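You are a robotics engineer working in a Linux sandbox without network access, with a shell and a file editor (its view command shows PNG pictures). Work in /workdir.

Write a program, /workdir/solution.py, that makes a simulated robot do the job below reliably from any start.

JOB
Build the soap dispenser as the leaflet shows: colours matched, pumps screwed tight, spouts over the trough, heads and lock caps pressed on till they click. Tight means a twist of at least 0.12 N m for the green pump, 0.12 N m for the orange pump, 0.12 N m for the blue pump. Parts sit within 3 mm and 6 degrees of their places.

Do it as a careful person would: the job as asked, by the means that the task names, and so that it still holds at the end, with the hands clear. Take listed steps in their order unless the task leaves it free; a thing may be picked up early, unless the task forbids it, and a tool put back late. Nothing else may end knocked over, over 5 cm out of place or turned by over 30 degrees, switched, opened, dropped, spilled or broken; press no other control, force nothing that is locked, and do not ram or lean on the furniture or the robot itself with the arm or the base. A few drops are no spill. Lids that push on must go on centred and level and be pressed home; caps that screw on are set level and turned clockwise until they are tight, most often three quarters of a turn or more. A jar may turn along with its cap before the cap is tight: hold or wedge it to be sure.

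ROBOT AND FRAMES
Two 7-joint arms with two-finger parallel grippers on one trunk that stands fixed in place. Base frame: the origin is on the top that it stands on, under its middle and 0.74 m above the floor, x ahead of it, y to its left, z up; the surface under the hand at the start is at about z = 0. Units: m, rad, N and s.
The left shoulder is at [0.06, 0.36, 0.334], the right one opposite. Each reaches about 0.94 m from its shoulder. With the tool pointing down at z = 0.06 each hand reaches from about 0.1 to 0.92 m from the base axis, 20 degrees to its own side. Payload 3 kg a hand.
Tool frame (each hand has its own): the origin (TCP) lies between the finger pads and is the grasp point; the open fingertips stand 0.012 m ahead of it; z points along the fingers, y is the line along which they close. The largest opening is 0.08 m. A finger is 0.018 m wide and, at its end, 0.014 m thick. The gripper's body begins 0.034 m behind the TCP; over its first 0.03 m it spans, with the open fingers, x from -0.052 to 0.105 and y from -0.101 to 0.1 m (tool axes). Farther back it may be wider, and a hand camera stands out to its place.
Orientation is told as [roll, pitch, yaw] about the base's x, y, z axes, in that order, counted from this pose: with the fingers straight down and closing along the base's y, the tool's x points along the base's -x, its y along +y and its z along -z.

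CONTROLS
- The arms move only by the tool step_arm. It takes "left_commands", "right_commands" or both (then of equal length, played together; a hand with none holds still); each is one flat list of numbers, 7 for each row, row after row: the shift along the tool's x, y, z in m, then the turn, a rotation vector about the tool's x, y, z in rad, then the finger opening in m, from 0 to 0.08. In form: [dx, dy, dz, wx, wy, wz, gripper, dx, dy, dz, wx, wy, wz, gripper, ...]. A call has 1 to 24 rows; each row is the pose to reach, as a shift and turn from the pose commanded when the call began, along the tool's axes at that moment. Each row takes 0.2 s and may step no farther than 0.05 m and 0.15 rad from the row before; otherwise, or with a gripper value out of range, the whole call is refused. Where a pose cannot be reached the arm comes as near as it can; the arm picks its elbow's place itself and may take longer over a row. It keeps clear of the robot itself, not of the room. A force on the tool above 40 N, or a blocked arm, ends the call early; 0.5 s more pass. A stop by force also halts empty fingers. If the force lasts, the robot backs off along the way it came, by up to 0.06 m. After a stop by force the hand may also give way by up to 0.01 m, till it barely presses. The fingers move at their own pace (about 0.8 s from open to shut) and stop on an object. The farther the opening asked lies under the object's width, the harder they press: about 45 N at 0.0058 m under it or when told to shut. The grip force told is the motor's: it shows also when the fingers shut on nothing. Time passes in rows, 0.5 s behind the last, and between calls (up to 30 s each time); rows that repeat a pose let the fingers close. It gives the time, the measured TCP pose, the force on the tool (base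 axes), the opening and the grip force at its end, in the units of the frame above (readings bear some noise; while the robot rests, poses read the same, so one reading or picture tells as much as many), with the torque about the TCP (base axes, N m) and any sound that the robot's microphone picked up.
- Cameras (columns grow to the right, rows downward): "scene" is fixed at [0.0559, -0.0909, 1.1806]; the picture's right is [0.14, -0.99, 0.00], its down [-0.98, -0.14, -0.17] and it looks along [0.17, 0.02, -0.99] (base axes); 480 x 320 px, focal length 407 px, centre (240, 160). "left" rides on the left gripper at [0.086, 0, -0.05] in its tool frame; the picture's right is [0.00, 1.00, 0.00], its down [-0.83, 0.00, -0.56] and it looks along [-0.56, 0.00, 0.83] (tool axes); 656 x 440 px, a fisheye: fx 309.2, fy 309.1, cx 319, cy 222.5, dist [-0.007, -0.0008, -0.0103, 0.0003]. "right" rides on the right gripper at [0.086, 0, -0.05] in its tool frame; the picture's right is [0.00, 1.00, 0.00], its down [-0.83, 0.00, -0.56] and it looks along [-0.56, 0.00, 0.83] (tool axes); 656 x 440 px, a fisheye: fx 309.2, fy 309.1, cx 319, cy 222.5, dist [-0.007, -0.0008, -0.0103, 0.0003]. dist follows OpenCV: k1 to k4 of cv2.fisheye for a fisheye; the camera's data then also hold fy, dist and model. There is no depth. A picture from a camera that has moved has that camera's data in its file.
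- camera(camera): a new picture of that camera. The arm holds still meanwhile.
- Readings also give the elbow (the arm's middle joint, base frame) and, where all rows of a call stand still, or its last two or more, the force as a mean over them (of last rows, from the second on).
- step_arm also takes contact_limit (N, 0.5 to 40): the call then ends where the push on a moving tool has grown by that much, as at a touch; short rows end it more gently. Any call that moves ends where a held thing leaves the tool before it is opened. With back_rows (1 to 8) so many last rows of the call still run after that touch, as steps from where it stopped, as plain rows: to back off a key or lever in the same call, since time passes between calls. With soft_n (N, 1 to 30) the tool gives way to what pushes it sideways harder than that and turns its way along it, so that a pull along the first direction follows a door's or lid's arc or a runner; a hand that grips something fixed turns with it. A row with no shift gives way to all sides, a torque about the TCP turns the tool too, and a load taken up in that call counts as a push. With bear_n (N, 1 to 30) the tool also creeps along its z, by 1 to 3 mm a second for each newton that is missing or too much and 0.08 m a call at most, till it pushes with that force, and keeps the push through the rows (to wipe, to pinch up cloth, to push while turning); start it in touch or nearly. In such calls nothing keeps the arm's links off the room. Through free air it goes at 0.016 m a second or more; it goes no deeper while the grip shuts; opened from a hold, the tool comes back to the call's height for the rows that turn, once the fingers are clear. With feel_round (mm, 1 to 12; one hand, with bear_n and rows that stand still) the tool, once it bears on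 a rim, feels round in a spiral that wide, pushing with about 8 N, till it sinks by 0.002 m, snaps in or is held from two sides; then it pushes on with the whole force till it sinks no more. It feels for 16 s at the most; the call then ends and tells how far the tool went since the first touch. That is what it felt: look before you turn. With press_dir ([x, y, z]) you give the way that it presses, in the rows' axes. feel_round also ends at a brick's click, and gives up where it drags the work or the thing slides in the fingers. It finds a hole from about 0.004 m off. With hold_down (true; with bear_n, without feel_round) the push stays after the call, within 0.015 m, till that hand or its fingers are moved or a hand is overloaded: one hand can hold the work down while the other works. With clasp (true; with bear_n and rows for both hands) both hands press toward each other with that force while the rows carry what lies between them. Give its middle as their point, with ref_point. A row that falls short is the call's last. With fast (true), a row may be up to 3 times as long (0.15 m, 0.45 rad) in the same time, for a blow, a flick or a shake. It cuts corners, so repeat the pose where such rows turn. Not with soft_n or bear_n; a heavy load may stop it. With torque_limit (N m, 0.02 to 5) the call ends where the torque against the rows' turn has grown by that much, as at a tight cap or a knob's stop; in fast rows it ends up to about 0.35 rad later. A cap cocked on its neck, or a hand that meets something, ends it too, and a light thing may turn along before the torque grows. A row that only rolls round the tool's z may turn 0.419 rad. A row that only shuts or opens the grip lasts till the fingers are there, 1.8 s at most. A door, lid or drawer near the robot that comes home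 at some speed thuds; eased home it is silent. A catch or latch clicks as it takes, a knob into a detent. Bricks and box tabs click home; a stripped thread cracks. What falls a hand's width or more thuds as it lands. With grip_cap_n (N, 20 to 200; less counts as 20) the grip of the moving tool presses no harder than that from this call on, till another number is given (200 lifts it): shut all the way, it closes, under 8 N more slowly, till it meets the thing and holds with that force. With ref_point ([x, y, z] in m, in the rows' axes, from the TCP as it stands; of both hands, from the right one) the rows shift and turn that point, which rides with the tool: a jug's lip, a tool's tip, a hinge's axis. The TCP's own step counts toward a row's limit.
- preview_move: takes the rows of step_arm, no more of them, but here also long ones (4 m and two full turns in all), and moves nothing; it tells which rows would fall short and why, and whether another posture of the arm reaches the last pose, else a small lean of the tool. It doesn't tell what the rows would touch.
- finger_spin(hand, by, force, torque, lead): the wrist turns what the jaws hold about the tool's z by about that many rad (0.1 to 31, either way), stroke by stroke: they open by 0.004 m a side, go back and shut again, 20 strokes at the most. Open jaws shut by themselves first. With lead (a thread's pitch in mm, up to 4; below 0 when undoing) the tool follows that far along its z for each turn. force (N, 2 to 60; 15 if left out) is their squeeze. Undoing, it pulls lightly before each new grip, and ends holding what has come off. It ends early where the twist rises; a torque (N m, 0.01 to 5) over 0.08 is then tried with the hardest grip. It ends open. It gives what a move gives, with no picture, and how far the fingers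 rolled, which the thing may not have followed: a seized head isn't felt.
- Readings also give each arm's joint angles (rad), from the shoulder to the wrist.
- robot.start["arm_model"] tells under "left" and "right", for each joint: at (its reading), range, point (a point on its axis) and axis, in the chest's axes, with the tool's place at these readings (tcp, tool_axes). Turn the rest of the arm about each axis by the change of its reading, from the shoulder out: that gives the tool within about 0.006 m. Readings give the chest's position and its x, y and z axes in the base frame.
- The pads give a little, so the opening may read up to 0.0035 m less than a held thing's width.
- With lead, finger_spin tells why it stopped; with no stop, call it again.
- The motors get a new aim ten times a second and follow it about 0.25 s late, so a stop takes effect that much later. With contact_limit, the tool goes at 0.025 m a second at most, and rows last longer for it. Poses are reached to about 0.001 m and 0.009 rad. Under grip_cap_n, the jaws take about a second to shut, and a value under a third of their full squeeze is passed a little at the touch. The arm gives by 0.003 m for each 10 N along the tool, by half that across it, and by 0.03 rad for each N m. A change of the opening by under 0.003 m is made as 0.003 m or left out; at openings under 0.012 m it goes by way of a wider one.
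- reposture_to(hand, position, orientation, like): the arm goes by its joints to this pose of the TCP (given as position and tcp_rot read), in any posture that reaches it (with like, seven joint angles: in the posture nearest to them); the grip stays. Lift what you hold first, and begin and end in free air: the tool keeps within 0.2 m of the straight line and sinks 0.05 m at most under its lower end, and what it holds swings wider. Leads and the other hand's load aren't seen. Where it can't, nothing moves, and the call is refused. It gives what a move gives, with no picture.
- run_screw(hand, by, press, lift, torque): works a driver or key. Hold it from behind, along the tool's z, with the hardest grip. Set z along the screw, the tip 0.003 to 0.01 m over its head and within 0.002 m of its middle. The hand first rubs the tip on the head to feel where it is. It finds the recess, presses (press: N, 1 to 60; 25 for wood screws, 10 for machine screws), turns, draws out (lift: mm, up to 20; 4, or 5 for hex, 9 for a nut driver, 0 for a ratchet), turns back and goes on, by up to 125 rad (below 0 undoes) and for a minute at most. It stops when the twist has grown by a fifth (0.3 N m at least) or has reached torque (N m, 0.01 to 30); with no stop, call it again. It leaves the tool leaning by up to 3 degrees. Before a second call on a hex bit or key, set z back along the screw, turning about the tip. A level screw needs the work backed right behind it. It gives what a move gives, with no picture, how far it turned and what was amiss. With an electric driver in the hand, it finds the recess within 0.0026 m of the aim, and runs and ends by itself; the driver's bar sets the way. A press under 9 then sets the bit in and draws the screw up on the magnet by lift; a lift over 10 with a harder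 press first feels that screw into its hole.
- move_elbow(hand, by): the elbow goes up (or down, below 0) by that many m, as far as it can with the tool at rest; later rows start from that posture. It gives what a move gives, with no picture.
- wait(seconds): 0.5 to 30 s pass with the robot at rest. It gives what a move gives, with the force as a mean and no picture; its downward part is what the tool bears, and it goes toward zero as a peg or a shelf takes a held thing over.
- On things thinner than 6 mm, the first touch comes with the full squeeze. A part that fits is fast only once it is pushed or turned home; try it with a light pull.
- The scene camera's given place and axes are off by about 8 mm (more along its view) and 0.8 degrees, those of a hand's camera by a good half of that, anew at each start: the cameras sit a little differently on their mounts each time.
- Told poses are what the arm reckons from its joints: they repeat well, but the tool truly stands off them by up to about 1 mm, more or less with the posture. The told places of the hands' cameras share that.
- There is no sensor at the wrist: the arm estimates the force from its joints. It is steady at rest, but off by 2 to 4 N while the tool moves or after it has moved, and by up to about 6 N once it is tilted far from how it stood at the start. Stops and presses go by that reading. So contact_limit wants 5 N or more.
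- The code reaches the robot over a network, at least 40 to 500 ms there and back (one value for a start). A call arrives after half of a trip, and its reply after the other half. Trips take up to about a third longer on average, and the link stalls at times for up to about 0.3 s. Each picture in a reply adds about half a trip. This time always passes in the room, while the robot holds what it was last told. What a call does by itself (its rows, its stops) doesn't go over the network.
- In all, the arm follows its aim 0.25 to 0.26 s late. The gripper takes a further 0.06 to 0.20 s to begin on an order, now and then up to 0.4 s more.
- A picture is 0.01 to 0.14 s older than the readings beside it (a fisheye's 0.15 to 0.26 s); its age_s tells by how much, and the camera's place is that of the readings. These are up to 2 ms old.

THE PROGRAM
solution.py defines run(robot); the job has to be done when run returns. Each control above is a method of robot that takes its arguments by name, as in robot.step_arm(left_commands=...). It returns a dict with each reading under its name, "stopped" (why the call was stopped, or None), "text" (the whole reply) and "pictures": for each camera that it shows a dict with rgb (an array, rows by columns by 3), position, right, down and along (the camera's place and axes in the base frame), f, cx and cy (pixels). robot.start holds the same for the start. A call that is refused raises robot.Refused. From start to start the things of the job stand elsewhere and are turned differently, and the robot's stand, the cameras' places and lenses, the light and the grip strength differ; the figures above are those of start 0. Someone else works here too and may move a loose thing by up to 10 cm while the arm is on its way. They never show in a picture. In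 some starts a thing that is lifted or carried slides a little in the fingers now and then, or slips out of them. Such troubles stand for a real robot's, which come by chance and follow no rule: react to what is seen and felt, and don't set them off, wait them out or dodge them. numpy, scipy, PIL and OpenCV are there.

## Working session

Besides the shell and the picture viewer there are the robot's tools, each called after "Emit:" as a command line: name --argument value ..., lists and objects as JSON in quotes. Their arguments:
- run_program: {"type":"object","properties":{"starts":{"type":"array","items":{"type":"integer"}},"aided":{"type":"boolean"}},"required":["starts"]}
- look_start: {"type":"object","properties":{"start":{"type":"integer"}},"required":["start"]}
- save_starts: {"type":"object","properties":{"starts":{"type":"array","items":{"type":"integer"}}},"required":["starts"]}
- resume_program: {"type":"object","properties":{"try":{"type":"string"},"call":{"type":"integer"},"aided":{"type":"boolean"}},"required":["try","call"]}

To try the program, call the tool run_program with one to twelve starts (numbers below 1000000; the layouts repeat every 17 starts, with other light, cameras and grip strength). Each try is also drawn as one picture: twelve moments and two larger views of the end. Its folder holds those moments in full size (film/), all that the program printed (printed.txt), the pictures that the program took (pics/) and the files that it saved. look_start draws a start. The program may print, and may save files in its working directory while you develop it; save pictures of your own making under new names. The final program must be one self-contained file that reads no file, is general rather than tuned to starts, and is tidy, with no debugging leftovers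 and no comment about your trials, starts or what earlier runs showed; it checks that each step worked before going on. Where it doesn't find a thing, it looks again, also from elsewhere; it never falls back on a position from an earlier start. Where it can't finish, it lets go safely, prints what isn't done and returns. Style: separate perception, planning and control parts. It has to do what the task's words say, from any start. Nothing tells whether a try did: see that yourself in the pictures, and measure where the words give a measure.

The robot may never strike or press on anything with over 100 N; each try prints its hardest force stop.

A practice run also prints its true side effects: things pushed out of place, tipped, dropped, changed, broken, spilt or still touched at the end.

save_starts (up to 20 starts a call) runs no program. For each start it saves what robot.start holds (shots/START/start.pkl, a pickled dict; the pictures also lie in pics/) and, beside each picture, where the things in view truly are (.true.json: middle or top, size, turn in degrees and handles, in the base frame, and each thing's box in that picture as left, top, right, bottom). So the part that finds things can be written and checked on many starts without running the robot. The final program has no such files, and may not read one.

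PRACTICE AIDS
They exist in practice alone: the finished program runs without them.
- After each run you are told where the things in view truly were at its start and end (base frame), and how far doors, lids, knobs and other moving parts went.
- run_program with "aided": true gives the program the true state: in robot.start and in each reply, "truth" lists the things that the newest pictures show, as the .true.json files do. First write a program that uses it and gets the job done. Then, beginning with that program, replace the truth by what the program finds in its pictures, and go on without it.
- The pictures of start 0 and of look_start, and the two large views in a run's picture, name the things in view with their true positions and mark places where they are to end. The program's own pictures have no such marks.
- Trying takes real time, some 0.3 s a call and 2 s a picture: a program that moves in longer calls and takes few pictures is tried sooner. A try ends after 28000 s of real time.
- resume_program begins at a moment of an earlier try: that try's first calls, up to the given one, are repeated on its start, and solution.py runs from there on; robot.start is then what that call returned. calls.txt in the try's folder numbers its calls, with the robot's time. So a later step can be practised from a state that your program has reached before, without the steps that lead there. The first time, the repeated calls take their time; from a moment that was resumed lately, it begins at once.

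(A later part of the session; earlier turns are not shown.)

```bash
cd /workdir; cat src/a_geom.py src/b_shape.py src/d_kit.py
```

```text
"""Builds the three-bottle soap dispenser of the leaflet with two arms and their hand cameras.

Parts of the program: geometry, shapes of the kit, perception, planning, control, and the job itself.
All lengths are in metres, all poses are 4 x 4 matrices in the base frame unless said otherwise.
"""
import copy
import functools
import itertools
import math
from dataclasses import dataclass, field, replace

import cv2
import numpy as np
from scipy import ndimage
from scipy.sparse import csgraph
from scipy.spatial.transform import Rotation

HANDS = ("left", "right")
OTHER = {"left": "right", "right": "left"}
COLOURS = ("green", "orange", "blue")
MM = 0.001
RANDOM = np.random.default_rng(0)


# ======================================================================================
# Geometry
# ======================================================================================

def pose(shift=(0, 0, 0), turn=(0, 0, 0)):
    """Pose from a shift and a rotation vector."""
    matrix = np.eye(4)
    matrix[:3, :3] = cv2.Rodrigues(np.array(turn, float))[0]
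    matrix[:3, 3] = shift
    return matrix


def planar(x=0.0, y=0.0, z=0.0, yaw=0.0):
    return pose((x, y, z), (0, 0, yaw))


def inverse(matrix):
    result = np.eye(4)
    result[:3, :3] = matrix[:3, :3].T
    result[:3, 3] = -matrix[:3, :3].T @ matrix[:3, 3]
    return result


def apply(matrix, points):
    return np.asarray(points) @ matrix[:3, :3].T + matrix[:3, 3]


def shifted(matrix, shift):
    result = matrix.copy()
    result[:3, 3] += shift
    return result


def raised(matrix, height):
    return shifted(matrix, (0, 0, height))


def turn_of(matrix):
    return Rotation.from_matrix(matrix[:3, :3]).as_rotvec()


def yaw_of(matrix):
    return math.atan2(matrix[1, 0], matrix[0, 0])


def tilt_of(matrix):
    return math.acos(min(1.0, matrix[2, 2]))


def wrap(angle, period=2 * math.pi):
    return (angle + period / 2) % period - period / 2


def distance(a, b):
    return float(np.linalg.norm(a[:3, 3] - b[:3, 3]))


def angle_between(a, b):
    return math.acos(max(-1.0, min(1.0, (np.sum(a[:3, :3] * b[:3, :3]) - 1) / 2)))


def between(a, b, shares):
    """The poses that lie the given shares of the straight way from a to b."""
    turn, shift = turn_of(inverse(a) @ b), b[:3, 3] - a[:3, 3]
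    return [shifted(a @ pose(turn=share * turn), share * shift) for share in shares]


def spread(x=0.0, y=0.0, z=0.0, roll=0.0, pitch=0.0, yaw=0.0):
    """How far a pose may be off, in millimetres and degrees."""
    return np.r_[MM * np.array([x, y, z]), np.radians([roll, pitch, yaw])]


def unit(vectors):
    return vectors / (np.linalg.norm(vectors, axis=-1, keepdims=True) + 1e-12)


TOOL_DOWN = pose(turn=(0, math.pi, 0))


class Boxes:
    """A batch of oriented boxes."""

    def __init__(self, poses, halves):
        self.poses = np.asarray(poses, float)
        self.halves = np.broadcast_to(halves, self.poses.shape[:-2] + (3,))

    @classmethod
    def spanning(cls, spans):
        """Boxes along the axes, each given by its ranges in x, y and z."""
        spans = np.array(spans, float).reshape(-1, 3, 2)
        poses = np.tile(np.eye(4), (len(spans), 1, 1))
        poses[:, :3, 3] = spans.mean(2)
        return cls(poses, np.ptp(spans, axis=2) / 2)

    @classmethod
    def joined(cls, batches):
        return cls(np.concatenate([batch.poses for batch in batches]),
                   np.concatenate([batch.halves for batch in batches]))

    def __getitem__(self, index):
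        return Boxes(self.poses[index], self.halves[index])

    def at(self, poses):
        """The boxes carried to a pose, or to each of many."""
        return Boxes(poses[..., None, :, :] @ self.poses, self.halves)

    def grown(self, margin):
        return Boxes(self.poses, self.halves + margin)

    def corners(self):
        local = np.array(list(itertools.product((-1, 1), repeat=3))) * self.halves[:, None]
        return local @ self.poses[:, :3, :3].swapaxes(1, 2) + self.poses[:, None, :3, 3]

    def bounds(self):
        reach = (np.abs(self.poses[..., :3, :3]) @ self.halves[..., None])[..., 0]
        return self.poses[..., :3, 3] - reach, self.poses[..., :3, 3] + reach

    def gaps_to_points(self, points):
        """Distance of each point from each box; the boxes are on the last axis."""
        local = (points[..., None, :, :] - self.poses[..., None, :3, 3]) @ self.poses[..., :3, :3]
        return np.linalg.norm(np.maximum(np.abs(local) - self.halves[..., None, :], 0), axis=-1).swapaxes(-1, -2)

    def gaps_to(self, others, enough):
        """Least gap between each of these boxes and the others, by separating axes; capped at enough."""
        mine = Boxes(self.poses.reshape(-1, 4, 4), self.halves.reshape(-1, 3))
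        (low, high), (other_low, other_high) = mine.bounds(), others.bounds()
        near = np.flatnonzero(np.all((other_low < high.max(0) + enough) & (other_high > low.min(0) - enough), 1))
        i, j = np.nonzero(np.all((other_low[near] < high[:, None] + enough)
                                 & (other_high[near] > low[:, None] - enough), 2))
        a, b = mine[i], others[near[j]]
        axes_a, axes_b = a.poses[:, :3, :3], b.poses[:, :3, :3]
        crossed = np.cross(axes_a[..., None], axes_b[:, :, None], axis=1).reshape(-1, 3, 9)
        axes = unit(np.concatenate([axes_a, axes_b, crossed], 2).swapaxes(1, 2))
        apart = (np.abs(axes @ (b.poses[:, :3, 3:] - a.poses[:, :3, 3:]))
                 - np.abs(axes @ axes_a) @ a.halves[..., None] - np.abs(axes @ axes_b) @ b.halves[..., None])[..., 0]
        gaps = np.full(len(low), enough, float)
        np.minimum.at(gaps, i, np.where(np.linalg.norm(axes, axis=2) > 0.5, apart, -1).max(1, initial=-1))
        return gaps.reshape(self.poses.shape[:-2])

    def depths(self, eye, rays):
        """How far each ray runs from the eye to the first box, and whether it comes in through a top face."""
        axes = self.poses[:, :3, :3]
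        start = np.einsum("bij,bi->bj", axes, eye - self.poses[:, :3, 3])[:, :, None]
        pace = 1 / (axes.swapaxes(1, 2) @ rays.T + 1e-12)
        middle, half = -start * pace, self.halves[:, :, None] * np.abs(pace)
        enter = middle - half
        near = enter.max(1)
        return near, (middle + half).min(1), enter[:, 2] >= near


class Shape:
    """A rigid thing of boxes and upright cylinders, with the edges that show in a picture. Built in millimetres."""

    def __init__(self, spacing=2.0):
        self.spacing = spacing * MM
        self.spans = []
        self.cylinders = []
        self.holes = []
        self.plain = []
        self.points = np.zeros((0, 3))
        self.tangents = np.zeros((0, 3))

    def _add(self, points, tangents):
        self.points = np.vstack([self.points, points])
        self.tangents = np.vstack([self.tangents, tangents])

    def line(self, a, b):
        a, b = MM * np.array(a), MM * np.array(b)
        count = max(3, round(np.linalg.norm(b - a) / self.spacing))
        share = (np.arange(count)[:, None] + 1) / (count + 1)
        self._add(a + share * (b - a), np.tile(unit(b - a), (count, 1)))

    def circle(self, x, y, z, radius):
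        count = max(16, round(2 * math.pi * radius * MM / self.spacing))
        angles = np.arange(count) * 2 * math.pi / count
        cos, sin, zero = np.cos(angles), np.sin(angles), np.zeros(count)
        self._add(MM * np.c_[x + radius * cos, y + radius * sin, zero + z], np.c_[-sin, cos, zero])

    def rectangle(self, x, y, z, length, width):
        corners = [(x + i * length / 2, y + j * width / 2, z) for i, j in ((1, 1), (-1, 1), (-1, -1), (1, -1))]
        for a, b in zip(corners, corners[1:] + corners[:1]):
            self.line(a, b)
        return corners

    def solid(self, x, y, low, high, length, width):
        self.spans.append(MM * np.array([(x - length / 2, x + length / 2), (y - width / 2, y + width / 2), (low, high)]))
        return self

    def box(self, x, y, low, high, length, width):
        for a, b in zip(self.rectangle(x, y, low, length, width), self.rectangle(x, y, high, length, width)):
            self.line(a, b)
        return self.solid(x, y, low, high, length, width)

    def frame(self, x, y, low, high, length, width, wall):
        """Four walls round an opening of the given length and width."""
        for side in (-1, 1):
            self.solid(x + side * (length + wall) / 2, y, low, high, wall, width + 2 * wall)
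            self.solid(x, y + side * (width + wall) / 2, low, high, length, wall)
        self.rectangle(x, y, high, length, width)
        self.rectangle(x, y, high, length + 2 * wall, width + 2 * wall)
        return self

    def cylinder(self, x, y, low, high, radius, foot=True, plain=False):
        """An upright cylinder; a plain one does not have the colour of the thing."""
        self.cylinders.append(MM * np.array([x, y, radius, low, high]))
        self.plain.append(plain)
        for z in (low, high)[not foot:]:
            self.circle(x, y, z, radius)
        return self

    def hole(self, x, y, low, high, radius):
        self.holes.append(MM * np.array([x, y, radius, low]))
        self.circle(x, y, high, radius)
        return self

    def boxes(self):
        return Boxes.spanning(self.spans)

    def hull(self):
        """Boxes that cover the whole thing."""
        return Boxes.spanning(self.spans + [((x - r, x + r), (y - r, y + r), (low, high))
                                            for x, y, r, low, high in self.cylinders])

    def outline(self):
        """One box round the whole thing."""
        low, high = self.hull.bounds()
        return Boxes.spanning(np.c_[low.min(0), high.max(0)])

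    def edges(self, eye):
        """Edge points and their tangents as seen from eye, the flanks of the cylinders included."""
        points, tangents = [self.points], [self.tangents]
        for x, y, radius, low, high in self.cylinders:
            away = math.hypot(eye[0] - x, eye[1] - y)
            if away > 1.3 * radius:
                count = max(1, round((high - low) / self.spacing))
                heights = low + (np.arange(count) + 0.5) * (high - low) / count
                for side in (-1, 1):
                    angle = math.atan2(eye[1] - y, eye[0] - x) + side * math.acos(radius / away)
                    foot = (x + radius * math.cos(angle), y + radius * math.sin(angle))
                    points.append(np.c_[np.tile(foot, (count, 1)), heights])
                    tangents.append(np.tile((0.0, 0.0, 1.0), (count, 1)))
        return np.vstack(points), np.vstack(tangents)

    def cast(self, eye, rays):
        """Depth of the first surface that each ray meets, whether it faces up and whether it has the thing's colour."""
        def within_circle(x, y, radius):
            dx, dy = eye[0] - x, eye[1] - y
            a = rays[:, 0] ** 2 + rays[:, 1] ** 2 + 1e-12
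            b = dx * rays[:, 0] + dy * rays[:, 1]
            square = b * b - a * (dx * dx + dy * dy - radius * radius)
            root = np.sqrt(np.maximum(square, 0))
            return np.where(square > 0, (-b - root) / a, np.inf), np.where(square > 0, (-b + root) / a, -np.inf)

        def at_height(z):
            return (z - eye[2]) / (rays[:, 2] + 1e-12)

        crossings = [self.boxes.depths(eye, rays)]
        for x, y, radius, low, high in self.cylinders:
            enter, leave = within_circle(x, y, radius)
            first, last = np.sort([at_height(low), at_height(high)], axis=0)
            crossings.append((np.maximum(enter, first), np.minimum(leave, last), first >= enter))
        near, far, on_top = (np.vstack(column) for column in zip(*crossings))
        for x, y, radius, low in self.holes:
            enter, leave = within_circle(x, y, radius)
            leave = np.minimum(leave, np.where(at_height(low) > 0, at_height(low), np.inf))
            inside = (enter < near) & (near < leave)
            near, on_top = np.where(inside, leave, near), on_top & ~inside
        near = np.where((near < far) & (near > 0), near, np.inf)
        first, each = near.argmin(0), np.arange(len(rays))
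        hit = np.isfinite(near[first, each])
        return near[first, each], hit & on_top[first, each], hit & ~np.array([False] * len(self.spans) + self.plain)[first]
# ======================================================================================
# The kit: shapes, grips and seats
# ======================================================================================

FINGER_AHEAD = 0.012
FINGER_HALF_WIDTH = 0.009
WIDEST = 0.08
TILTS = np.radians([0, 12, -12, 24, -24, 36, -36, 47, -47])
ROUGH = 4.0

GRIPPER_BODY = Boxes.spanning(MM * np.array([
    ((-22, 22), (-103, 102), (-110, -34)), ((-32, 32), (-45, 45), (-126, -90)), ((-52, -20), (-17, 17), (-80, -45)),
    ((20, 85), (-8, 8), (-95, -62)), ((-22, 22), (-90, -40), (-145, -100))]))
CAMERA_BODY = Boxes.spanning(MM * np.array([((-26, 8.6), (-17, 17), (-25.5, -2))])).at(pose((0.086, 0, -0.05), (0, -0.594, 0)))
PALM = Boxes.joined([GRIPPER_BODY, CAMERA_BODY])


def fingers(opening):
    """Boxes round the two fingers in the tool's frame, from the tips to the knuckles."""
    steps = ((9, 0, 14.5, -7, 12), (10, 0, 20, -16, -7), (11, 0, 27, -34, -16))
    return Boxes.spanning([((-half * MM, half * MM), (side * (opening / 2 + inner * MM), side * (opening / 2 + outer * MM)),
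                            (back * MM, front * MM)) for side in (-1, 1) for half, inner, outer, back, front in steps])


@dataclass(eq=False)
class Grip:
    """A way to hold a part."""
    tool: np.ndarray    # the tool's pose in the part's frame
    width: float        # between the pads
    cost: float
    drag: float = 0.0   # the hand comes down that far to one side, and the closing fingers draw the part over
    slew: float = 0.0   # it comes down that much askew, and they turn the part square

    @property
    def landing(self):
        """The tool's pose in the part's frame before the fingers close."""
        aside = self.tool @ planar(y=self.drag)
        return planar(*aside[:3, 3], self.slew) @ shifted(aside, -aside[:3, 3])

    @property
    def rough(self):
        """Good enough to bring the part out into the open, but not to fit it."""
        return self.cost >= ROUGH

    @property
    def open(self):
        return min(WIDEST, max(self.width + 2 * abs(self.drag) + 0.01, 0.014))


def grips(tips, width, yaws, cost=0.0, xs=(0,), y=0.0, drags=(0,), tilts=TILTS):
    """Grips from above at each tilt, with the lowest corner of the fingers at the height tips. In mm and degrees."""
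    def height(tilt):
        return tips * MM + FINGER_AHEAD * math.cos(tilt) + FINGER_HALF_WIDTH * abs(math.sin(tilt))

    return [Grip(planar(x * MM, y * MM, height(tilt), math.radians(yaw)) @ TOOL_DOWN @ pose(turn=(0, tilt, 0)),
                 width * MM, cost + 1.5 * abs(tilt), drag * MM) for x in xs for drag in drags for yaw in yaws for tilt in tilts]


def edge_grips(cost, tilts, x=0.0, z=16.3, rolls=(0,)):
    """Grips on a plate that may lie flat, reaching just past its middle: across its length, or rolled, across its height."""
    for tilt, roll in itertools.product(np.radians(tilts), np.radians(rolls)):
        tool = pose((x * MM, 0, z * MM), (0, roll, 0)) @ planar(yaw=math.pi / 2) @ TOOL_DOWN @ pose(turn=(0, tilt, 0))
        reach = FINGER_AHEAD * abs(tool[1, 2]) + FINGER_HALF_WIDTH * abs(tool[1, 0])
        yield Grip(shifted(tool, (0, np.sign(tool[1, 2]) * (MM - reach), 0)), (32 if roll else 44) * MM, cost)


@dataclass(eq=False)
class Kind:
    """What is known of a kind of thing beforehand."""
    name: str
    shape: Shape
    turns: int = 2           # it looks the same after this share of a full turn
    grips: tuple = ()
    entry: float = 0.0       # how far it goes down into or over its seat
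    snag: float = 0.012      # the least height over its seat at which it can snag
    proud: float = 0.0       # how far it stands over its seat before it is pressed or screwed home
    fall: float = 0.0        # how far over its seat it may be let go
    give: tuple = (0, 0, 3)  # how it may move between the fingers, as for spread
    lift: float = 0.004      # how far it has to rise to come free of where it is kept
    level: float = 0.0       # height in mm at which its outline from above is sought
    sure: float = 0.45       # support from which its fit is believed
    matte: bool = True       # its upward faces are brighter than its walls
    tint: str = "grey"       # of a thing without a colour of its own
    rests: tuple = (np.eye(4),)   # ways in which it may rest, over a point of the table
    twins: tuple = (0.0,)    # turns after which its outline from above may be mistaken for itself

    @property
    def fine_grips(self):
        return [grip for grip in self.grips if not grip.rough]

    @property
    def symmetries(self):
        return [planar(yaw=2 * math.pi * step / self.turns) for step in range(self.turns)]


BAYS = dict(zip(COLOURS, (-66, 0, 66)))
POSTS = (-113, 113)
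DECK, FLOOR, POCKET_Y, SLOT_Y, RECESS_Y = 8.5, 10.2, 26.8, -9.5, -36.6
SHOULDER, BAR_THICKNESS = 82.3, 6.0
ROUND = 24
CLUTTER = 0.11      # height of the things that anybody may have moved


def resting(height, roll=0):
    return pose((0, 0, height * MM), (math.radians(roll), 0, 0))


def stand_shape():
    shape = Shape(4.0).box(0, 0, 0, DECK, 253, 121.2).frame(0, RECESS_Y, DECK, 13.9, 193.2, 34.6, 2.2)
    for x in BAYS.values():
        shape.frame(x, POCKET_Y, DECK, 29.6, 47.6, 47.6, 3.1).frame(x, SLOT_Y, DECK, 19.5, 45.5, 5, 3.3)
    for x in POSTS:
        shape.cylinder(x, POCKET_Y, DECK, 106.6, 3.6, foot=False, plain=True)
    return shape


def bar_shape():
    shape = Shape(3.0).box(0, 0, 0, 6.7, 248.4, 46.3)
    for x, radius in [(x, 12.9) for x in BAYS.values()] + [(x, 4.4) for x in POSTS]:
        shape.hole(x, 0, -50, 6.7, radius)
    return shape


STAND = Kind("stand", stand_shape(), turns=1, level=6, twins=(0, math.pi))
FLAT = resting(2, 90)
RIGHTING = [*edge_grips(2.2, [57], z=24.5), *edge_grips(2.2, [-39], z=28.5)]     # they can stand a flat plate up
FETCHING = [grip for x, z, rolls in ((0, 16, [0]), (0, 7, [0]), (0, 26, [0]), (0, 16.3, [90]), (13, 16.3, [90]), (-13, 16.3, [90]))
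            for tilts, cost in (([90, -90], ROUGH), ([70, -70, 110, -110], ROUGH + 0.5)) for grip in edge_grips(cost, tilts, x, z, rolls)]
PLATE = Kind("name plate", Shape(1.5).box(0, 0, 0.3, 32.3, 43.4, 4), entry=0.0107, fall=0.004, give=(3, 0, 3), lift=0.008,
             level=27, rests=(resting(0), FLAT),
             grips=grips(17.5, 4, [0]) + grips(22.8, 4, [0], 0.8) + grips(17.5, 4, [0], 1, xs=(-14, 14)) + grips(22.8, 44, [90], 2)
             + RIGHTING + FETCHING)
TROUGH = Kind("trough", Shape(3.0).frame(0, 0, 0, 16.9, 184.6, 26.5, 2.85).solid(0, 0, 0, 2, 185, 27), entry=0.005,
              give=(3, 0, 4, 0, 1, 0.3), level=9,
              grips=grips(5.2, 2.7, [0, 180], y=-14.65) + grips(5.2, 2.7, [0, 180], 1, xs=(-45, 45), y=-14.65)
              + grips(5.2, 2.7, [90], 2, xs=(-93.65, 93.65)) + grips(3, 32, [0], ROUGH, xs=(0, -45, 45, -80, 80)))
BOTTLE = Kind("bottle", Shape().box(0, 0, 0.7, 81.5, 44.6, 44.6).cylinder(0, 0, 81.5, 102, 11.6).hole(0, 0, 10, 102, 8.7),
              turns=4, entry=0.0208, give=(2, 0, 3), level=42, sure=0.36,
              rests=(resting(0), resting(22.7, 90)), twins=(0, 0.5, -0.5),
              grips=grips(70, 46, [0]) + grips(85, 23.2, [0, 22, 45, 68], ROUGH))
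BAR = Kind("lock bar", bar_shape(), entry=0.0202, snag=0.006, fall=0.0065, give=(3, 0, 4, 0, 1.5, 0.3), level=3,
           rests=(resting(0), resting(12)),
           grips=grips(-5, 46, [0]) + grips(1, 46, [0], 0.8) + grips(-4, 46, [0], ROUGH, xs=(0, -45, 45), drags=(0, -13, 13))
           + grips(1, 46, [0], ROUGH + 1, xs=(0, -45, 45), drags=(0, -13, 13))
           + grips(1, 44, [90], ROUGH + 1.5, xs=(-33, 33), tilts=TILTS[3:]))
CAP = Kind("lock cap", Shape(1.2).cylinder(0, 0, 0, 15.4, 9.45).cylinder(0, 0, 15.4, 19.1, 6.6, foot=False, plain=True),
           turns=ROUND, entry=0.0105, proud=0.002, level=18, sure=0.6, matte=False,
           grips=grips(3, 19, [0]) + grips(8, 19, [0], ROUGH) + grips(6, 19, [0], ROUGH + 0.5, drags=(-25, 25)))
PUMP = Kind("pump", Shape(1.5).cylinder(0, 0, 0, 19, 16).cylinder(0, 0, 19, 25, 7.3)
            .cylinder(0, 0, 25, 36.5, 3.5, plain=True).cylinder(0, 0, -66, 0, 2.6, plain=True),
            turns=ROUND, entry=0.08, proud=0.0065, lift=0.068, level=9, rests=(resting(90),), grips=grips(3, 32, [0]))
NODDING = resting(5, 20)
HEAD = Kind("pump head", Shape(1.5).cylinder(0, 0, 0, 14, 10.3).cylinder(0, 0, 14, 19.5, 11.5)
            .box(0, -30.5, 13.2, 19.3, 6.6, 41), turns=1, entry=0.0115, proud=0.005, give=(0, 0, 0, 0, 0, 6), lift=0.01, level=15,
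            rests=(resting(0), resting(8), NODDING),
            grips=grips(3, 23, [90, -90]) + grips(9, 23, [90, -90], 0.6) + grips(6, 23, [65, 115, -65, -115], 1.2)
            + grips(9, 62.5, [0, 180], ROUGH, y=-19.75) + grips(9, 6.6, [90, -90], ROUGH + 0.5, y=-30)
            + grips(6, 23, [90, -90], ROUGH + 0.5, drags=(-23, 23)))

HOLDER_SLOTS = [planar(x, 0, 0.006) for x in (-0.07, 0, 0.07)]
HOLDER = Kind("plate holder", Shape(3.0).box(0, 0, 0, 13, 201, 40), level=9, tint="wood")
RACK = Kind("pump rack", Shape(3.0).box(0, 0, 82, 90, 210, 52).box(0, 0, 0, 7, 210, 72)
            .solid(-101, 0, 7, 82, 8, 52).solid(101, 0, 7, 82, 8, 52), level=45, tint="wood")
CRADLE = Kind("bar rest", Shape().solid(0, 0, 0, 6, 200, 30).solid(-93, 0, 0, 12, 14, 72).solid(93, 0, 0, 12, 14, 72))
BOARD = Kind("head board", Shape(3.0).box(0, 0, 0, 8, 200, 40).solid(-70, 0, 8, 16, 6, 6).solid(0, 0, 8, 16, 6, 6)
             .solid(70, 0, 8, 16, 6, 6), level=6, tint="wood")
LEAFLET = Kind("leaflet", Shape(8.0).box(0, 153, -1, 0, 420, 306).solid(0, 158, -100, -8, 410, 286), turns=1, matte=False,
               rests=(resting(0, 62),))


@dataclass(eq=False)
class Thing:
    """One thing on the table, what it rests on, and for a part of the kit its seat in the stand's frame."""
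    kind: Kind
    colour: str = ""
    seat: np.ndarray = None
    pose: np.ndarray = None
    on: "Thing" = None
    in_hand: bool = False
    askew: bool = False                         # it has fallen, and may lie any way
    fast: bool = False                          # pressed home or screwed tight
    turned: float = 0.0                         # how far it has been screwed on
    failed: set = field(default_factory=set)    # the hands and grips with which it could not be taken

    def __str__(self):
        return f"{self.colour} {self.kind.name}".strip()

    @property
    def seated(self):
        return self.on is not None and self.on.kind is STAND

    @property
    def tint(self):
        return self.colour or self.kind.tint

    @property
    def loose(self):
        return self.pose is not None and not self.seated and not self.in_hand

    @property
    def done(self):
        return self.seated and (self.fast or not self.kind.proud)

    @property
    def hull(self):
        return self.kind.shape.hull.at(self.pose)


def alike(part, place):
    return [place @ turn for turn in part.kind.symmetries]


def kit():
    """The parts in the leaflet's order."""
    def part(kind, x, y, z, colour=""):
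        return Thing(kind, colour, planar(x * MM, y * MM, z * MM))

    def one_in_each_bay(kind, y, z):
        return [part(kind, x, y, z, colour) for colour, x in BAYS.items()]

    bar_top = FLOOR + SHOULDER + BAR_THICKNESS
    return (one_in_each_bay(PLATE, SLOT_Y, FLOOR) + [part(TROUGH, 0, RECESS_Y, FLOOR)]
            + one_in_each_bay(BOTTLE, POCKET_Y, FLOOR) + [part(BAR, 0, POCKET_Y, FLOOR + SHOULDER)]
            + [part(CAP, x, POCKET_Y, bar_top + 0.3) for x in POSTS]
            + one_in_each_bay(PUMP, POCKET_Y, bar_top + 1.8) + one_in_each_bay(HEAD, POCKET_Y, bar_top + 28.5))


class World:
    """Everything that is known about the table, the things on it and the two arms."""

    def __init__(self):
        self.parts = kit()
        self.fixtures = [Thing(kind) for kind in (STAND, LEAFLET, RACK, HOLDER, BOARD, CRADLE)]
        self.stand, self.leaflet, self.rack, self.holder, self.board, self.cradle = self.fixtures
        self.table = None
        self.room = None
        self.postures = {}

    @property
    def things(self):
        return [thing for thing in self.fixtures + self.parts if thing.pose is not None and not thing.in_hand]

    def besides(self, *things):
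        return [thing for thing in self.things if thing not in things]

    @property
    def seated(self):
        return [part for part in self.parts if part.seated]

    def of_kind(self, kind):
        return [thing for thing in self.fixtures + self.parts if thing.kind is kind]

    def part(self, kind, colour=""):
        return next(part for part in self.of_kind(kind) if part.colour == colour)

    def goal(self, part, like=None):
        """The part's pose in its seat; of those that look the same, the one nearest to the given pose."""
        goals = alike(part, self.stand.pose @ part.seat)
        return goals[0] if like is None else min(goals, key=lambda goal: angle_between(goal, like))

    def move(self, thing, place):
        """Moves a thing, and with it whatever rests on it."""
        for rider in self.parts:
            if rider.on is thing and thing.pose is not None:
                rider.pose = place @ inverse(thing.pose) @ rider.pose
        thing.pose = place
```

```bash
cd /workdir; cat src/e_view.py
```

```text
# ======================================================================================
# Perception: pictures and the fit of shapes to their edges
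# ======================================================================================

# Logarithms of red and of blue over green, counted from those of the table top.
TINTS = {"table": (0, 0), "green": (-0.22, -0.35), "orange": (0.52, -0.66), "blue": (-0.34, 0.4),
         "wood": (0.26, -0.16), "grey": (0.11, 0.09)}
CLASSES = [*TINTS, "glare", "known"]


def likeness(tints, name):
    """From 0 to 1: how much nearer the tints lie to the named one than to any other."""
    away = {key: np.hypot(tints[..., 0] - red, tints[..., 1] - blue) for key, (red, blue) in TINTS.items()}
    own = away.pop(name)
    other = np.min(list(away.values()), 0)
    return np.clip(0.5 + (other - own) / (other + own), 0, 1)


class Raster:
    """Real values at each pixel of a picture, kept in 16 bits."""

    def __init__(self, values):
        self.step = np.float32((np.abs(values).max() + 1e-6) / 32000)
        self.counts = (values / self.step).astype(np.int16)

    @property
    def values(self):
        return self.step * self.counts

    def at(self, pixels):
        flat, channels = pixels.reshape(-1, 2).astype(np.float32), self.counts.shape[2:]
        rows = np.resize(flat, (len(flat) // 1024 + 1, 1024, 2))
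        counts = cv2.remap(self.counts, rows, None, cv2.INTER_LINEAR).reshape((-1,) + channels)
        return self.step * counts[:len(flat)].reshape(pixels.shape[:-1] + channels)


@dataclass(eq=False)
class Camera:
    """What is learnt about a hand camera: its pose in the tool's frame and the tint in which it shows the table."""
    mount: np.ndarray
    table_tint: np.ndarray


class View:
    """One picture of a hand camera, with the state of the robot and the boxes round its load at that moment."""

    def __init__(self, picture, tool, opening, camera, balls, load=None):
        self.size = np.array(picture["rgb"].shape[1::-1])
        self.focal = np.array([picture["f"], picture.get("fy", picture["f"])])
        self.centre = np.array([picture["cx"], picture["cy"]])
        self.distortion = picture["dist"]
        self.tool, self.camera, self.balls = tool, camera, balls
        self.hand = Boxes.joined([fingers(max(opening, 0.0085)).grown(1.5 * MM), PALM[:1]])     # leaves a slit to see a thin load
        self.loaded_hand = Boxes.joined([fingers(opening).grown(1.5 * MM), PALM[:1]] + ([load.grown(MM)] if load else []))
        rgb = picture["rgb"].astype(np.float32) + 4
        self.image = Raster(cv2.GaussianBlur(16 * np.sqrt(rgb), (0, 0), 0.6))
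        logs = np.log(cv2.GaussianBlur(rgb, (0, 0), 0.8))
        self.raw_tint = Raster(logs[..., ::2] - logs[..., 1:2])
        usual = cv2.medianBlur(cv2.cvtColor(picture["rgb"], cv2.COLOR_RGB2GRAY), 71)
        usual = np.log(np.maximum(usual, np.percentile(usual, 75), dtype=np.float32) + 4)
        self.glare = Raster(np.clip((logs[..., 1] - usual - 0.15) / 0.15, 0, 1))

    @property
    def pose(self):
        return self.tool @ self.camera.mount

    def likeness(self, pixels, name):
        """From 0 to 1: how well the pixels agree with a colour. Glare washes out any colour."""
        return np.maximum(likeness(self.raw_tint.at(pixels) - self.camera.table_tint, name), 0.6 * self.glare.at(pixels))

    def pixels(self, rays):
        """Where directions in the camera's frame lie in the fisheye picture."""
        radius = np.hypot(rays[..., 0], rays[..., 1]) + 1e-12
        angle = np.arctan2(radius, rays[..., 2])
        bent = angle * np.polyval([*self.distortion[::-1], 1], np.minimum(angle, 1.3) ** 2)
        return rays[..., :2] * (bent / radius)[..., None] * self.focal + self.centre

    def project(self, points):
        return self.pixels(apply(inverse(self.pose), points))

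    def within(self, pixels, border=4):
        return ((np.linalg.norm(pixels - self.centre, axis=-1) < 1.03 * self.focal[0] - border)
                & np.all((pixels > border) & (pixels < self.size - 1 - border), -1))

    def hidden(self, points, scenery=(), of_load=False):
        """Which points lie behind the robot or behind one of the things."""
        eye = self.pose[:3, 3]
        rays, depth = unit(points - eye), np.linalg.norm(points - eye, axis=1)
        near, far, _ = (self.hand if of_load else self.loaded_hand).at(self.tool).depths(eye, rays)
        hidden = np.any((near < far) & (near > 0) & (near < depth), 0)
        centres, radii = self.balls[:, :3] - eye, self.balls[:, 3]
        along = rays @ centres.T
        hidden |= np.any((along > radii) & (along < depth[:, None]) & (np.sum(centres ** 2, 1) - along ** 2 < radii ** 2), 1)
        for thing in scenery:
            near, far, _ = thing.kind.shape.outline.at(thing.pose).depths(eye, rays)
            crossing = np.flatnonzero((near[0] < np.minimum(far[0], depth)) & ~hidden)
            if len(crossing):
                local = inverse(thing.pose)
                first = thing.kind.shape.cast(apply(local, eye), rays[crossing] @ local[:3, :3].T)[0]
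                hidden[crossing] = first < depth[crossing] - 1.5 * MM
        return hidden

    def clear(self):
        """Mask of the pixels that show the room and not the robot or the rim of the lens."""
        pixels = 4.0 * np.stack(np.meshgrid(*map(np.arange, self.size // 4)), -1) + 1.5
        bent = (pixels - self.centre) / self.focal
        angle = np.linalg.norm(bent, axis=-1, keepdims=True)
        rays = np.concatenate([unit(bent) * np.sin(angle), np.cos(angle)], -1)
        clear = self.within(pixels) & ~self.hidden(apply(self.pose, 3 * rays.reshape(-1, 3))).reshape(pixels.shape[:2])
        return Raster(cv2.resize(ndimage.binary_erosion(clear).astype(np.float32), tuple(self.size)))

    def classes(self):
        """Each clear pixel's share in each of the tints, from 0 to 255."""
        tints = self.raw_tint.values - self.camera.table_tint.astype(np.float32)
        shares = {name: likeness(tints, name) for name in TINTS}
        shares["glare"] = shares["table"] * self.glare.values
        shares["table"] -= shares["glare"]
        shares["known"] = np.zeros_like(shares["table"])
        shares = np.stack([shares[name] for name in CLASSES], -1)
        return (255 * self.clear.values[..., None] * shares / shares.sum(-1, keepdims=True)).astype(np.uint8)


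class EdgeScan:
    """The picture's contrast across each visible edge point of a thing, over a range of pixels to both sides."""

    STEP = 0.5
    FAINT = 1.5

    def __init__(self, thing, place, view, scenery, reach):
        self.view = view
        shape, pixel = thing.kind.shape, 1 / view.focal[0]
        to_camera = inverse(view.pose) @ place
        eye = inverse(to_camera)[:3, 3]
        points, tangents = shape.edges(eye)
        depth, rays = np.linalg.norm(points - eye, axis=1), unit(points - eye)
        across = np.cross(rays, tangents)
        shown = (np.linalg.norm(across, axis=1) > 0.25) & view.within(view.pixels(apply(to_camera, points)))
        across = unit(across)
        depths, upward, coloured = np.swapaxes([shape.cast(eye, rays + side * pixel * across) for side in (1, -1)], 0, 1)
        outline = np.isinf(depths).any(0)
        beyond = np.minimum(depths, 9) - depth
        slant = 2 * MM + 0.012 * np.sqrt(depth)
        shown &= (beyond.min(0) > -slant) & (np.abs(beyond).min(0) < slant)
        shown &= (upward[0] != upward[1]) | (coloured[0] != coloured[1]) | (np.abs(beyond[0] - beyond[1]) > slant)
        for side in (-1, 1):
            beside = points[shown] + side * 2 * pixel * (across * depth[:, None])[shown]
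            shown[shown] = ~view.hidden(apply(place, beside), scenery, thing.in_hand)
        brighter = np.where(upward[0] != upward[1], upward[0] - upward[1], np.sign(beyond[1] - beyond[0]) * upward[0])
        brighter = (brighter * thing.kind.matte * ~outline * coloured.all(0))[shown, None]

        self.points = apply(place, points[shown])
        self.pull = (across / (depth * pixel)[:, None])[shown] @ place[:3, :3].T
        steps = np.arange(-math.ceil(reach) - 3, math.ceil(reach) + 3.1, self.STEP)
        self.offsets = steps[4:-4]
        rays, across = (vectors[shown] @ to_camera[:3, :3].T for vectors in (rays, across))
        lines = rays[:, None] + pixel * steps[:, None] * across[:, None]
        along = pixel * np.cross(across, rays)[:, None]
        profile = np.mean([view.image.at(view.pixels(lines + shift * along)) for shift in (-1.5, 0, 1.5)], 0)
        slope = profile[:, 5:-3] - profile[:, 3:-5]
        self.contrast = np.where(brighter != 0, np.maximum(0, slope.sum(2) * brighter / math.sqrt(3)),
                                 np.linalg.norm(slope, axis=2))
        self.trust = np.ones_like(self.contrast)
        if thing.colour:
            alike = view.likeness(view.pixels(lines), thing.colour)
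            for seen, wanted in zip((alike[:, 8:], alike[:, :-8]), coloured[:, shown, None]):
                self.trust *= np.where(wanted, 0.05 + 0.95 * seen, 1 - 0.8 * seen)

    def jacobian(self, pivot):
        """Pixels that each edge point moves across its edge for a small shift and turn in the pivot's frame."""
        points, pull = apply(inverse(pivot), self.points), self.pull @ pivot[:3, :3]
        return np.c_[pull, np.cross(points, pull)]

    def score(self, moves, blur):
        """Contrast under the edges for each column of moves."""
        soft = self.trust * np.sqrt(np.maximum(self.contrast - self.FAINT, 0))
        soft = ndimage.gaussian_filter1d(soft, blur / self.STEP, axis=1)
        index = np.clip(np.round((moves - self.offsets[0]) / self.STEP).astype(int), 0, len(self.offsets) - 1)
        return np.take_along_axis(soft, index, 1).sum(0)

    def peaks(self, expected, window):
        """Offset of the likeliest edge near the expected one at each point, and its weight."""
        before, here, after = self.contrast[:, :-2], self.contrast[:, 1:-1], self.contrast[:, 2:]
        nearness = np.exp(-0.5 * ((self.offsets[1:-1] - expected[:, None]) / window) ** 2)
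        merit = (here >= after) & (here > before) & (here > self.FAINT)
        merit = merit * np.minimum(here, 15 + 0.2 * here) * nearness * self.trust[:, 1:-1]
        best, each = merit.argmax(1), np.arange(len(merit))
        a, b, c = before[each, best], here[each, best], after[each, best]
        offset = self.offsets[1 + best] + 0.5 * self.STEP * (a - c) / np.minimum(a - 2 * b + c, -1e-6)
        return offset, np.minimum(b / 8, 1) * self.trust[each, 1 + best] * (merit[each, best] > 0)


@dataclass
class Fit:
    pose: np.ndarray
    support: float   # share of the visible edge points that lie on an edge of the pictures
    count: int       # number of visible edge points

    @property
    def weight(self):
        """The support, less where it rests on few points."""
        return self.support * self.count / (self.count + 70)


def settle(scans, jacobian, move, drift, window):
    """Robust least squares for the move (in units of its spread) that lays the edges on those of the pictures."""
    cuts = np.cumsum([len(scan.points) for scan in scans])[:-1]
    found = [scan.peaks(expected, window) for scan, expected in zip(scans, np.split(jacobian @ move, cuts))]
    offsets, strength = (np.concatenate(column) for column in zip(*found))
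    for _ in range(6):
        weights = strength / (1 + ((offsets - jacobian @ move) / (0.15 + 0.25 * window)) ** 2)
        weighted = jacobian.T * weights
        move = np.linalg.solve(weighted @ jacobian + np.eye(len(move)), weighted @ offsets - drift)
    return move, (strength > 0.15) & (np.abs(offsets - jacobian @ move) < 0.9)


def search(scans, jacobians, reach):
    """The move (in units of its spread) with the most contrast under the edges: at random, then axis by axis."""
    def best_of(moves, blur):
        scores = sum(scan.score(jacobian @ moves, max(0.7, blur)) for scan, jacobian in zip(scans, jacobians))
        return moves[:, np.argmax(scores - 0.15 * np.sum(moves ** 2, 0))]

    trials = np.c_[np.zeros(6), np.random.default_rng(0).normal(size=(6, 1200))]
    move = best_of(trials, reach / 15)
    move = best_of(move[:, None] + 0.3 * trials, reach / 40)
    for axis in (0, 1, 2, 3, 4, 5) * 2:
        moves = np.tile(move[:, None], 122)
        moves[axis, 1:] = np.linspace(-3, 3, 121)
        move = best_of(moves, 0.7)
    return move


def support_of(agreed, pulls):
    """The share of edge points that agree, where those that fix the thing lengthwise count as much as those across."""
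    weights = unit(pulls)[:, :2] ** 2
    shares = (agreed @ weights + 3 * agreed.mean()) / (weights.sum(0) + 3)
    return float(np.sqrt(shares.prod()))


def scan_group(thing, place, riders, views, scenery, reach):
    """Edge scans of a thing at the place and of the things that ride on it."""
    group = [replace(thing, pose=place)] + [replace(rider, pose=place @ inverse(thing.pose) @ rider.pose) for rider in riders]
    return [EdgeScan(member, member.pose, view, [other for other in [*scenery, *group] if other is not member], reach)
            for member in group for view in views]


def fit(thing, guess, views, play, scenery=(), pivot=None, riders=()):
    """Pose of a thing near the guess that best explains the views. The play is told in the pivot's frame."""
    pivot = guess if pivot is None else pivot
    drift, place = np.zeros(6), guess
    for stage, window in enumerate((2.0, 1.6, 1.1)):
        scans = scan_group(thing, place, riders, views, scenery, 4)
        jacobians = [scan.jacobian(pivot) * play for scan in scans]
        jacobian, move = np.vstack(jacobians), np.zeros(6)
        if len(jacobian) < 12:
            return Fit(guess, 0.0, 0)
        reach = min(60, 2.8 * np.linalg.norm(jacobian, axis=1).max())
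        if stage == 0 and reach > 4:
            scans = scan_group(thing, place, riders, views, scenery, reach)
            move = search(scans, jacobians, reach)
        move, agreed = settle(scans, jacobian, move, drift, window)
        drift += move
        place = pivot @ pose(*np.split(drift * play, 2)) @ inverse(pivot) @ guess
    return Fit(place, support_of(agreed, np.vstack([scan.pull for scan in scans]) @ pivot[:3, :3]), len(agreed))


def centred(camera, views):
    """The camera's mount, moved sideways so that its views show the two open fingers as each other's mirror image."""
    ys = MM * np.linspace(-65, 65, 1301)
    points = np.stack(np.meshgrid(4 * MM, ys, MM * np.arange(-5, 8)), -1)[:, 0]
    shades = np.median([view.image.at(view.project(apply(view.tool, points))) for view in views if view.camera is camera], 0)
    slopes = ndimage.gaussian_filter1d(np.log(shades.sum(2)), 4, axis=0, order=1) * (np.abs(ys) > 22 * MM)[:, None]
    mismatch = sum(np.convolve(row, row, "same") for row in slopes.T)
    return planar(y=-ys[np.argmin(mismatch + 9 * (np.abs(ys) > 26 * MM))] / 2) @ camera.mount


class Adjustment:
    """The poses of resting things and the mounts of the cameras that show them, as one set of unknowns.

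    The mounts move in the tool's frame, where the fingers settle their sideways place.
    """

    def __init__(self, things, views, scenery):
        self.things, self.scenery = [replace(thing) for thing in things], scenery
        self.sightings = [(index, view) for index, thing in enumerate(things) for view in views
                          if view.within(view.project(thing.pose[:3, 3])) and distance(view.pose, thing.pose) < 0.6]
        self.cameras = list(dict.fromkeys(view.camera for view in views))
        self.places, self.mounts = [thing.pose for thing in things], [centred(camera, views) for camera in self.cameras]
        self.play = np.array([spread(6, 6, 0.5, 0.1, 0.1, 2)] * len(things) + [spread(8, 0.003, 8, 0.7, 0.7, 0.7)] * len(self.cameras))
        self.drift = np.zeros(self.play.size)
        self.shift(self.drift)

    def scan(self, reach):
        """The edge scans of all sightings, and how they change with the unknowns."""
        scans, rows = [], []
        for index, view in self.sightings:
            thing = self.things[index]
            scan = EdgeScan(thing, thing.pose, view, [other for other in self.things + self.scenery if other is not thing], reach)
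            row = np.zeros((len(scan.points), *self.play.shape))
            row[:, index] = scan.jacobian(self.places[index])
            row[:, len(self.things) + self.cameras.index(view.camera)] = -scan.jacobian(view.tool)
            scans.append(scan)
            rows.append((row * self.play).reshape(-1, self.play.size))
        return scans, np.vstack(rows)

    def shift(self, move):
        self.drift += move
        steps = [pose(*np.split(step, 2)) for step in self.drift.reshape(-1, 6) * self.play]
        for thing, place, step in zip(self.things, self.places, steps):
            thing.pose = place @ step
        for camera, mount, step in zip(self.cameras, self.mounts, steps[len(self.things):]):
            camera.mount = step @ mount

    def rough_in(self):
        """A first step from far off, toward the fits of the things in each view alone."""
        scans, jacobian = self.scan(1)
        seen, move = [], 0 * self.drift
        for scan, (index, view) in zip(scans, self.sightings):
            place = self.places[index]
            step = inverse(place) @ fit(self.things[index], place, [view], spread(6, 6, 7, 0.7, 0.7, 1.5), self.scenery).pose
            seen.extend(scan.jacobian(place) @ np.r_[step[:3, 3], turn_of(step)])
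        for _ in range(8):
            weighted = jacobian.T / (1 + (seen - jacobian @ move) ** 2)
            move = np.linalg.solve(weighted @ jacobian + np.eye(len(move)), weighted @ seen)
        self.shift(move)

    def refine(self):
        """Lays the edges on those of the pictures, and gives the share that agree. The cameras keep their new mounts."""
        for window in (4.0, 3.0, 2.2, 1.6, 1.1, 1.1):
            move, agreed = settle(*self.scan(2 * window + 1), 0 * self.drift, self.drift, window)
            self.shift(move)
        return agreed.mean()


def calibrate(thing, place, views, scenery):
    """The true mount of the views' camera if they show the thing near the place, and the support for that."""
    camera, told = views[0].camera, views[0].camera.mount
    adjustment = Adjustment([replace(thing, pose=place)], views, scenery)
    adjustment.rough_in()
    support, mount = adjustment.refine(), camera.mount
    camera.mount = told
    return support, mount
```

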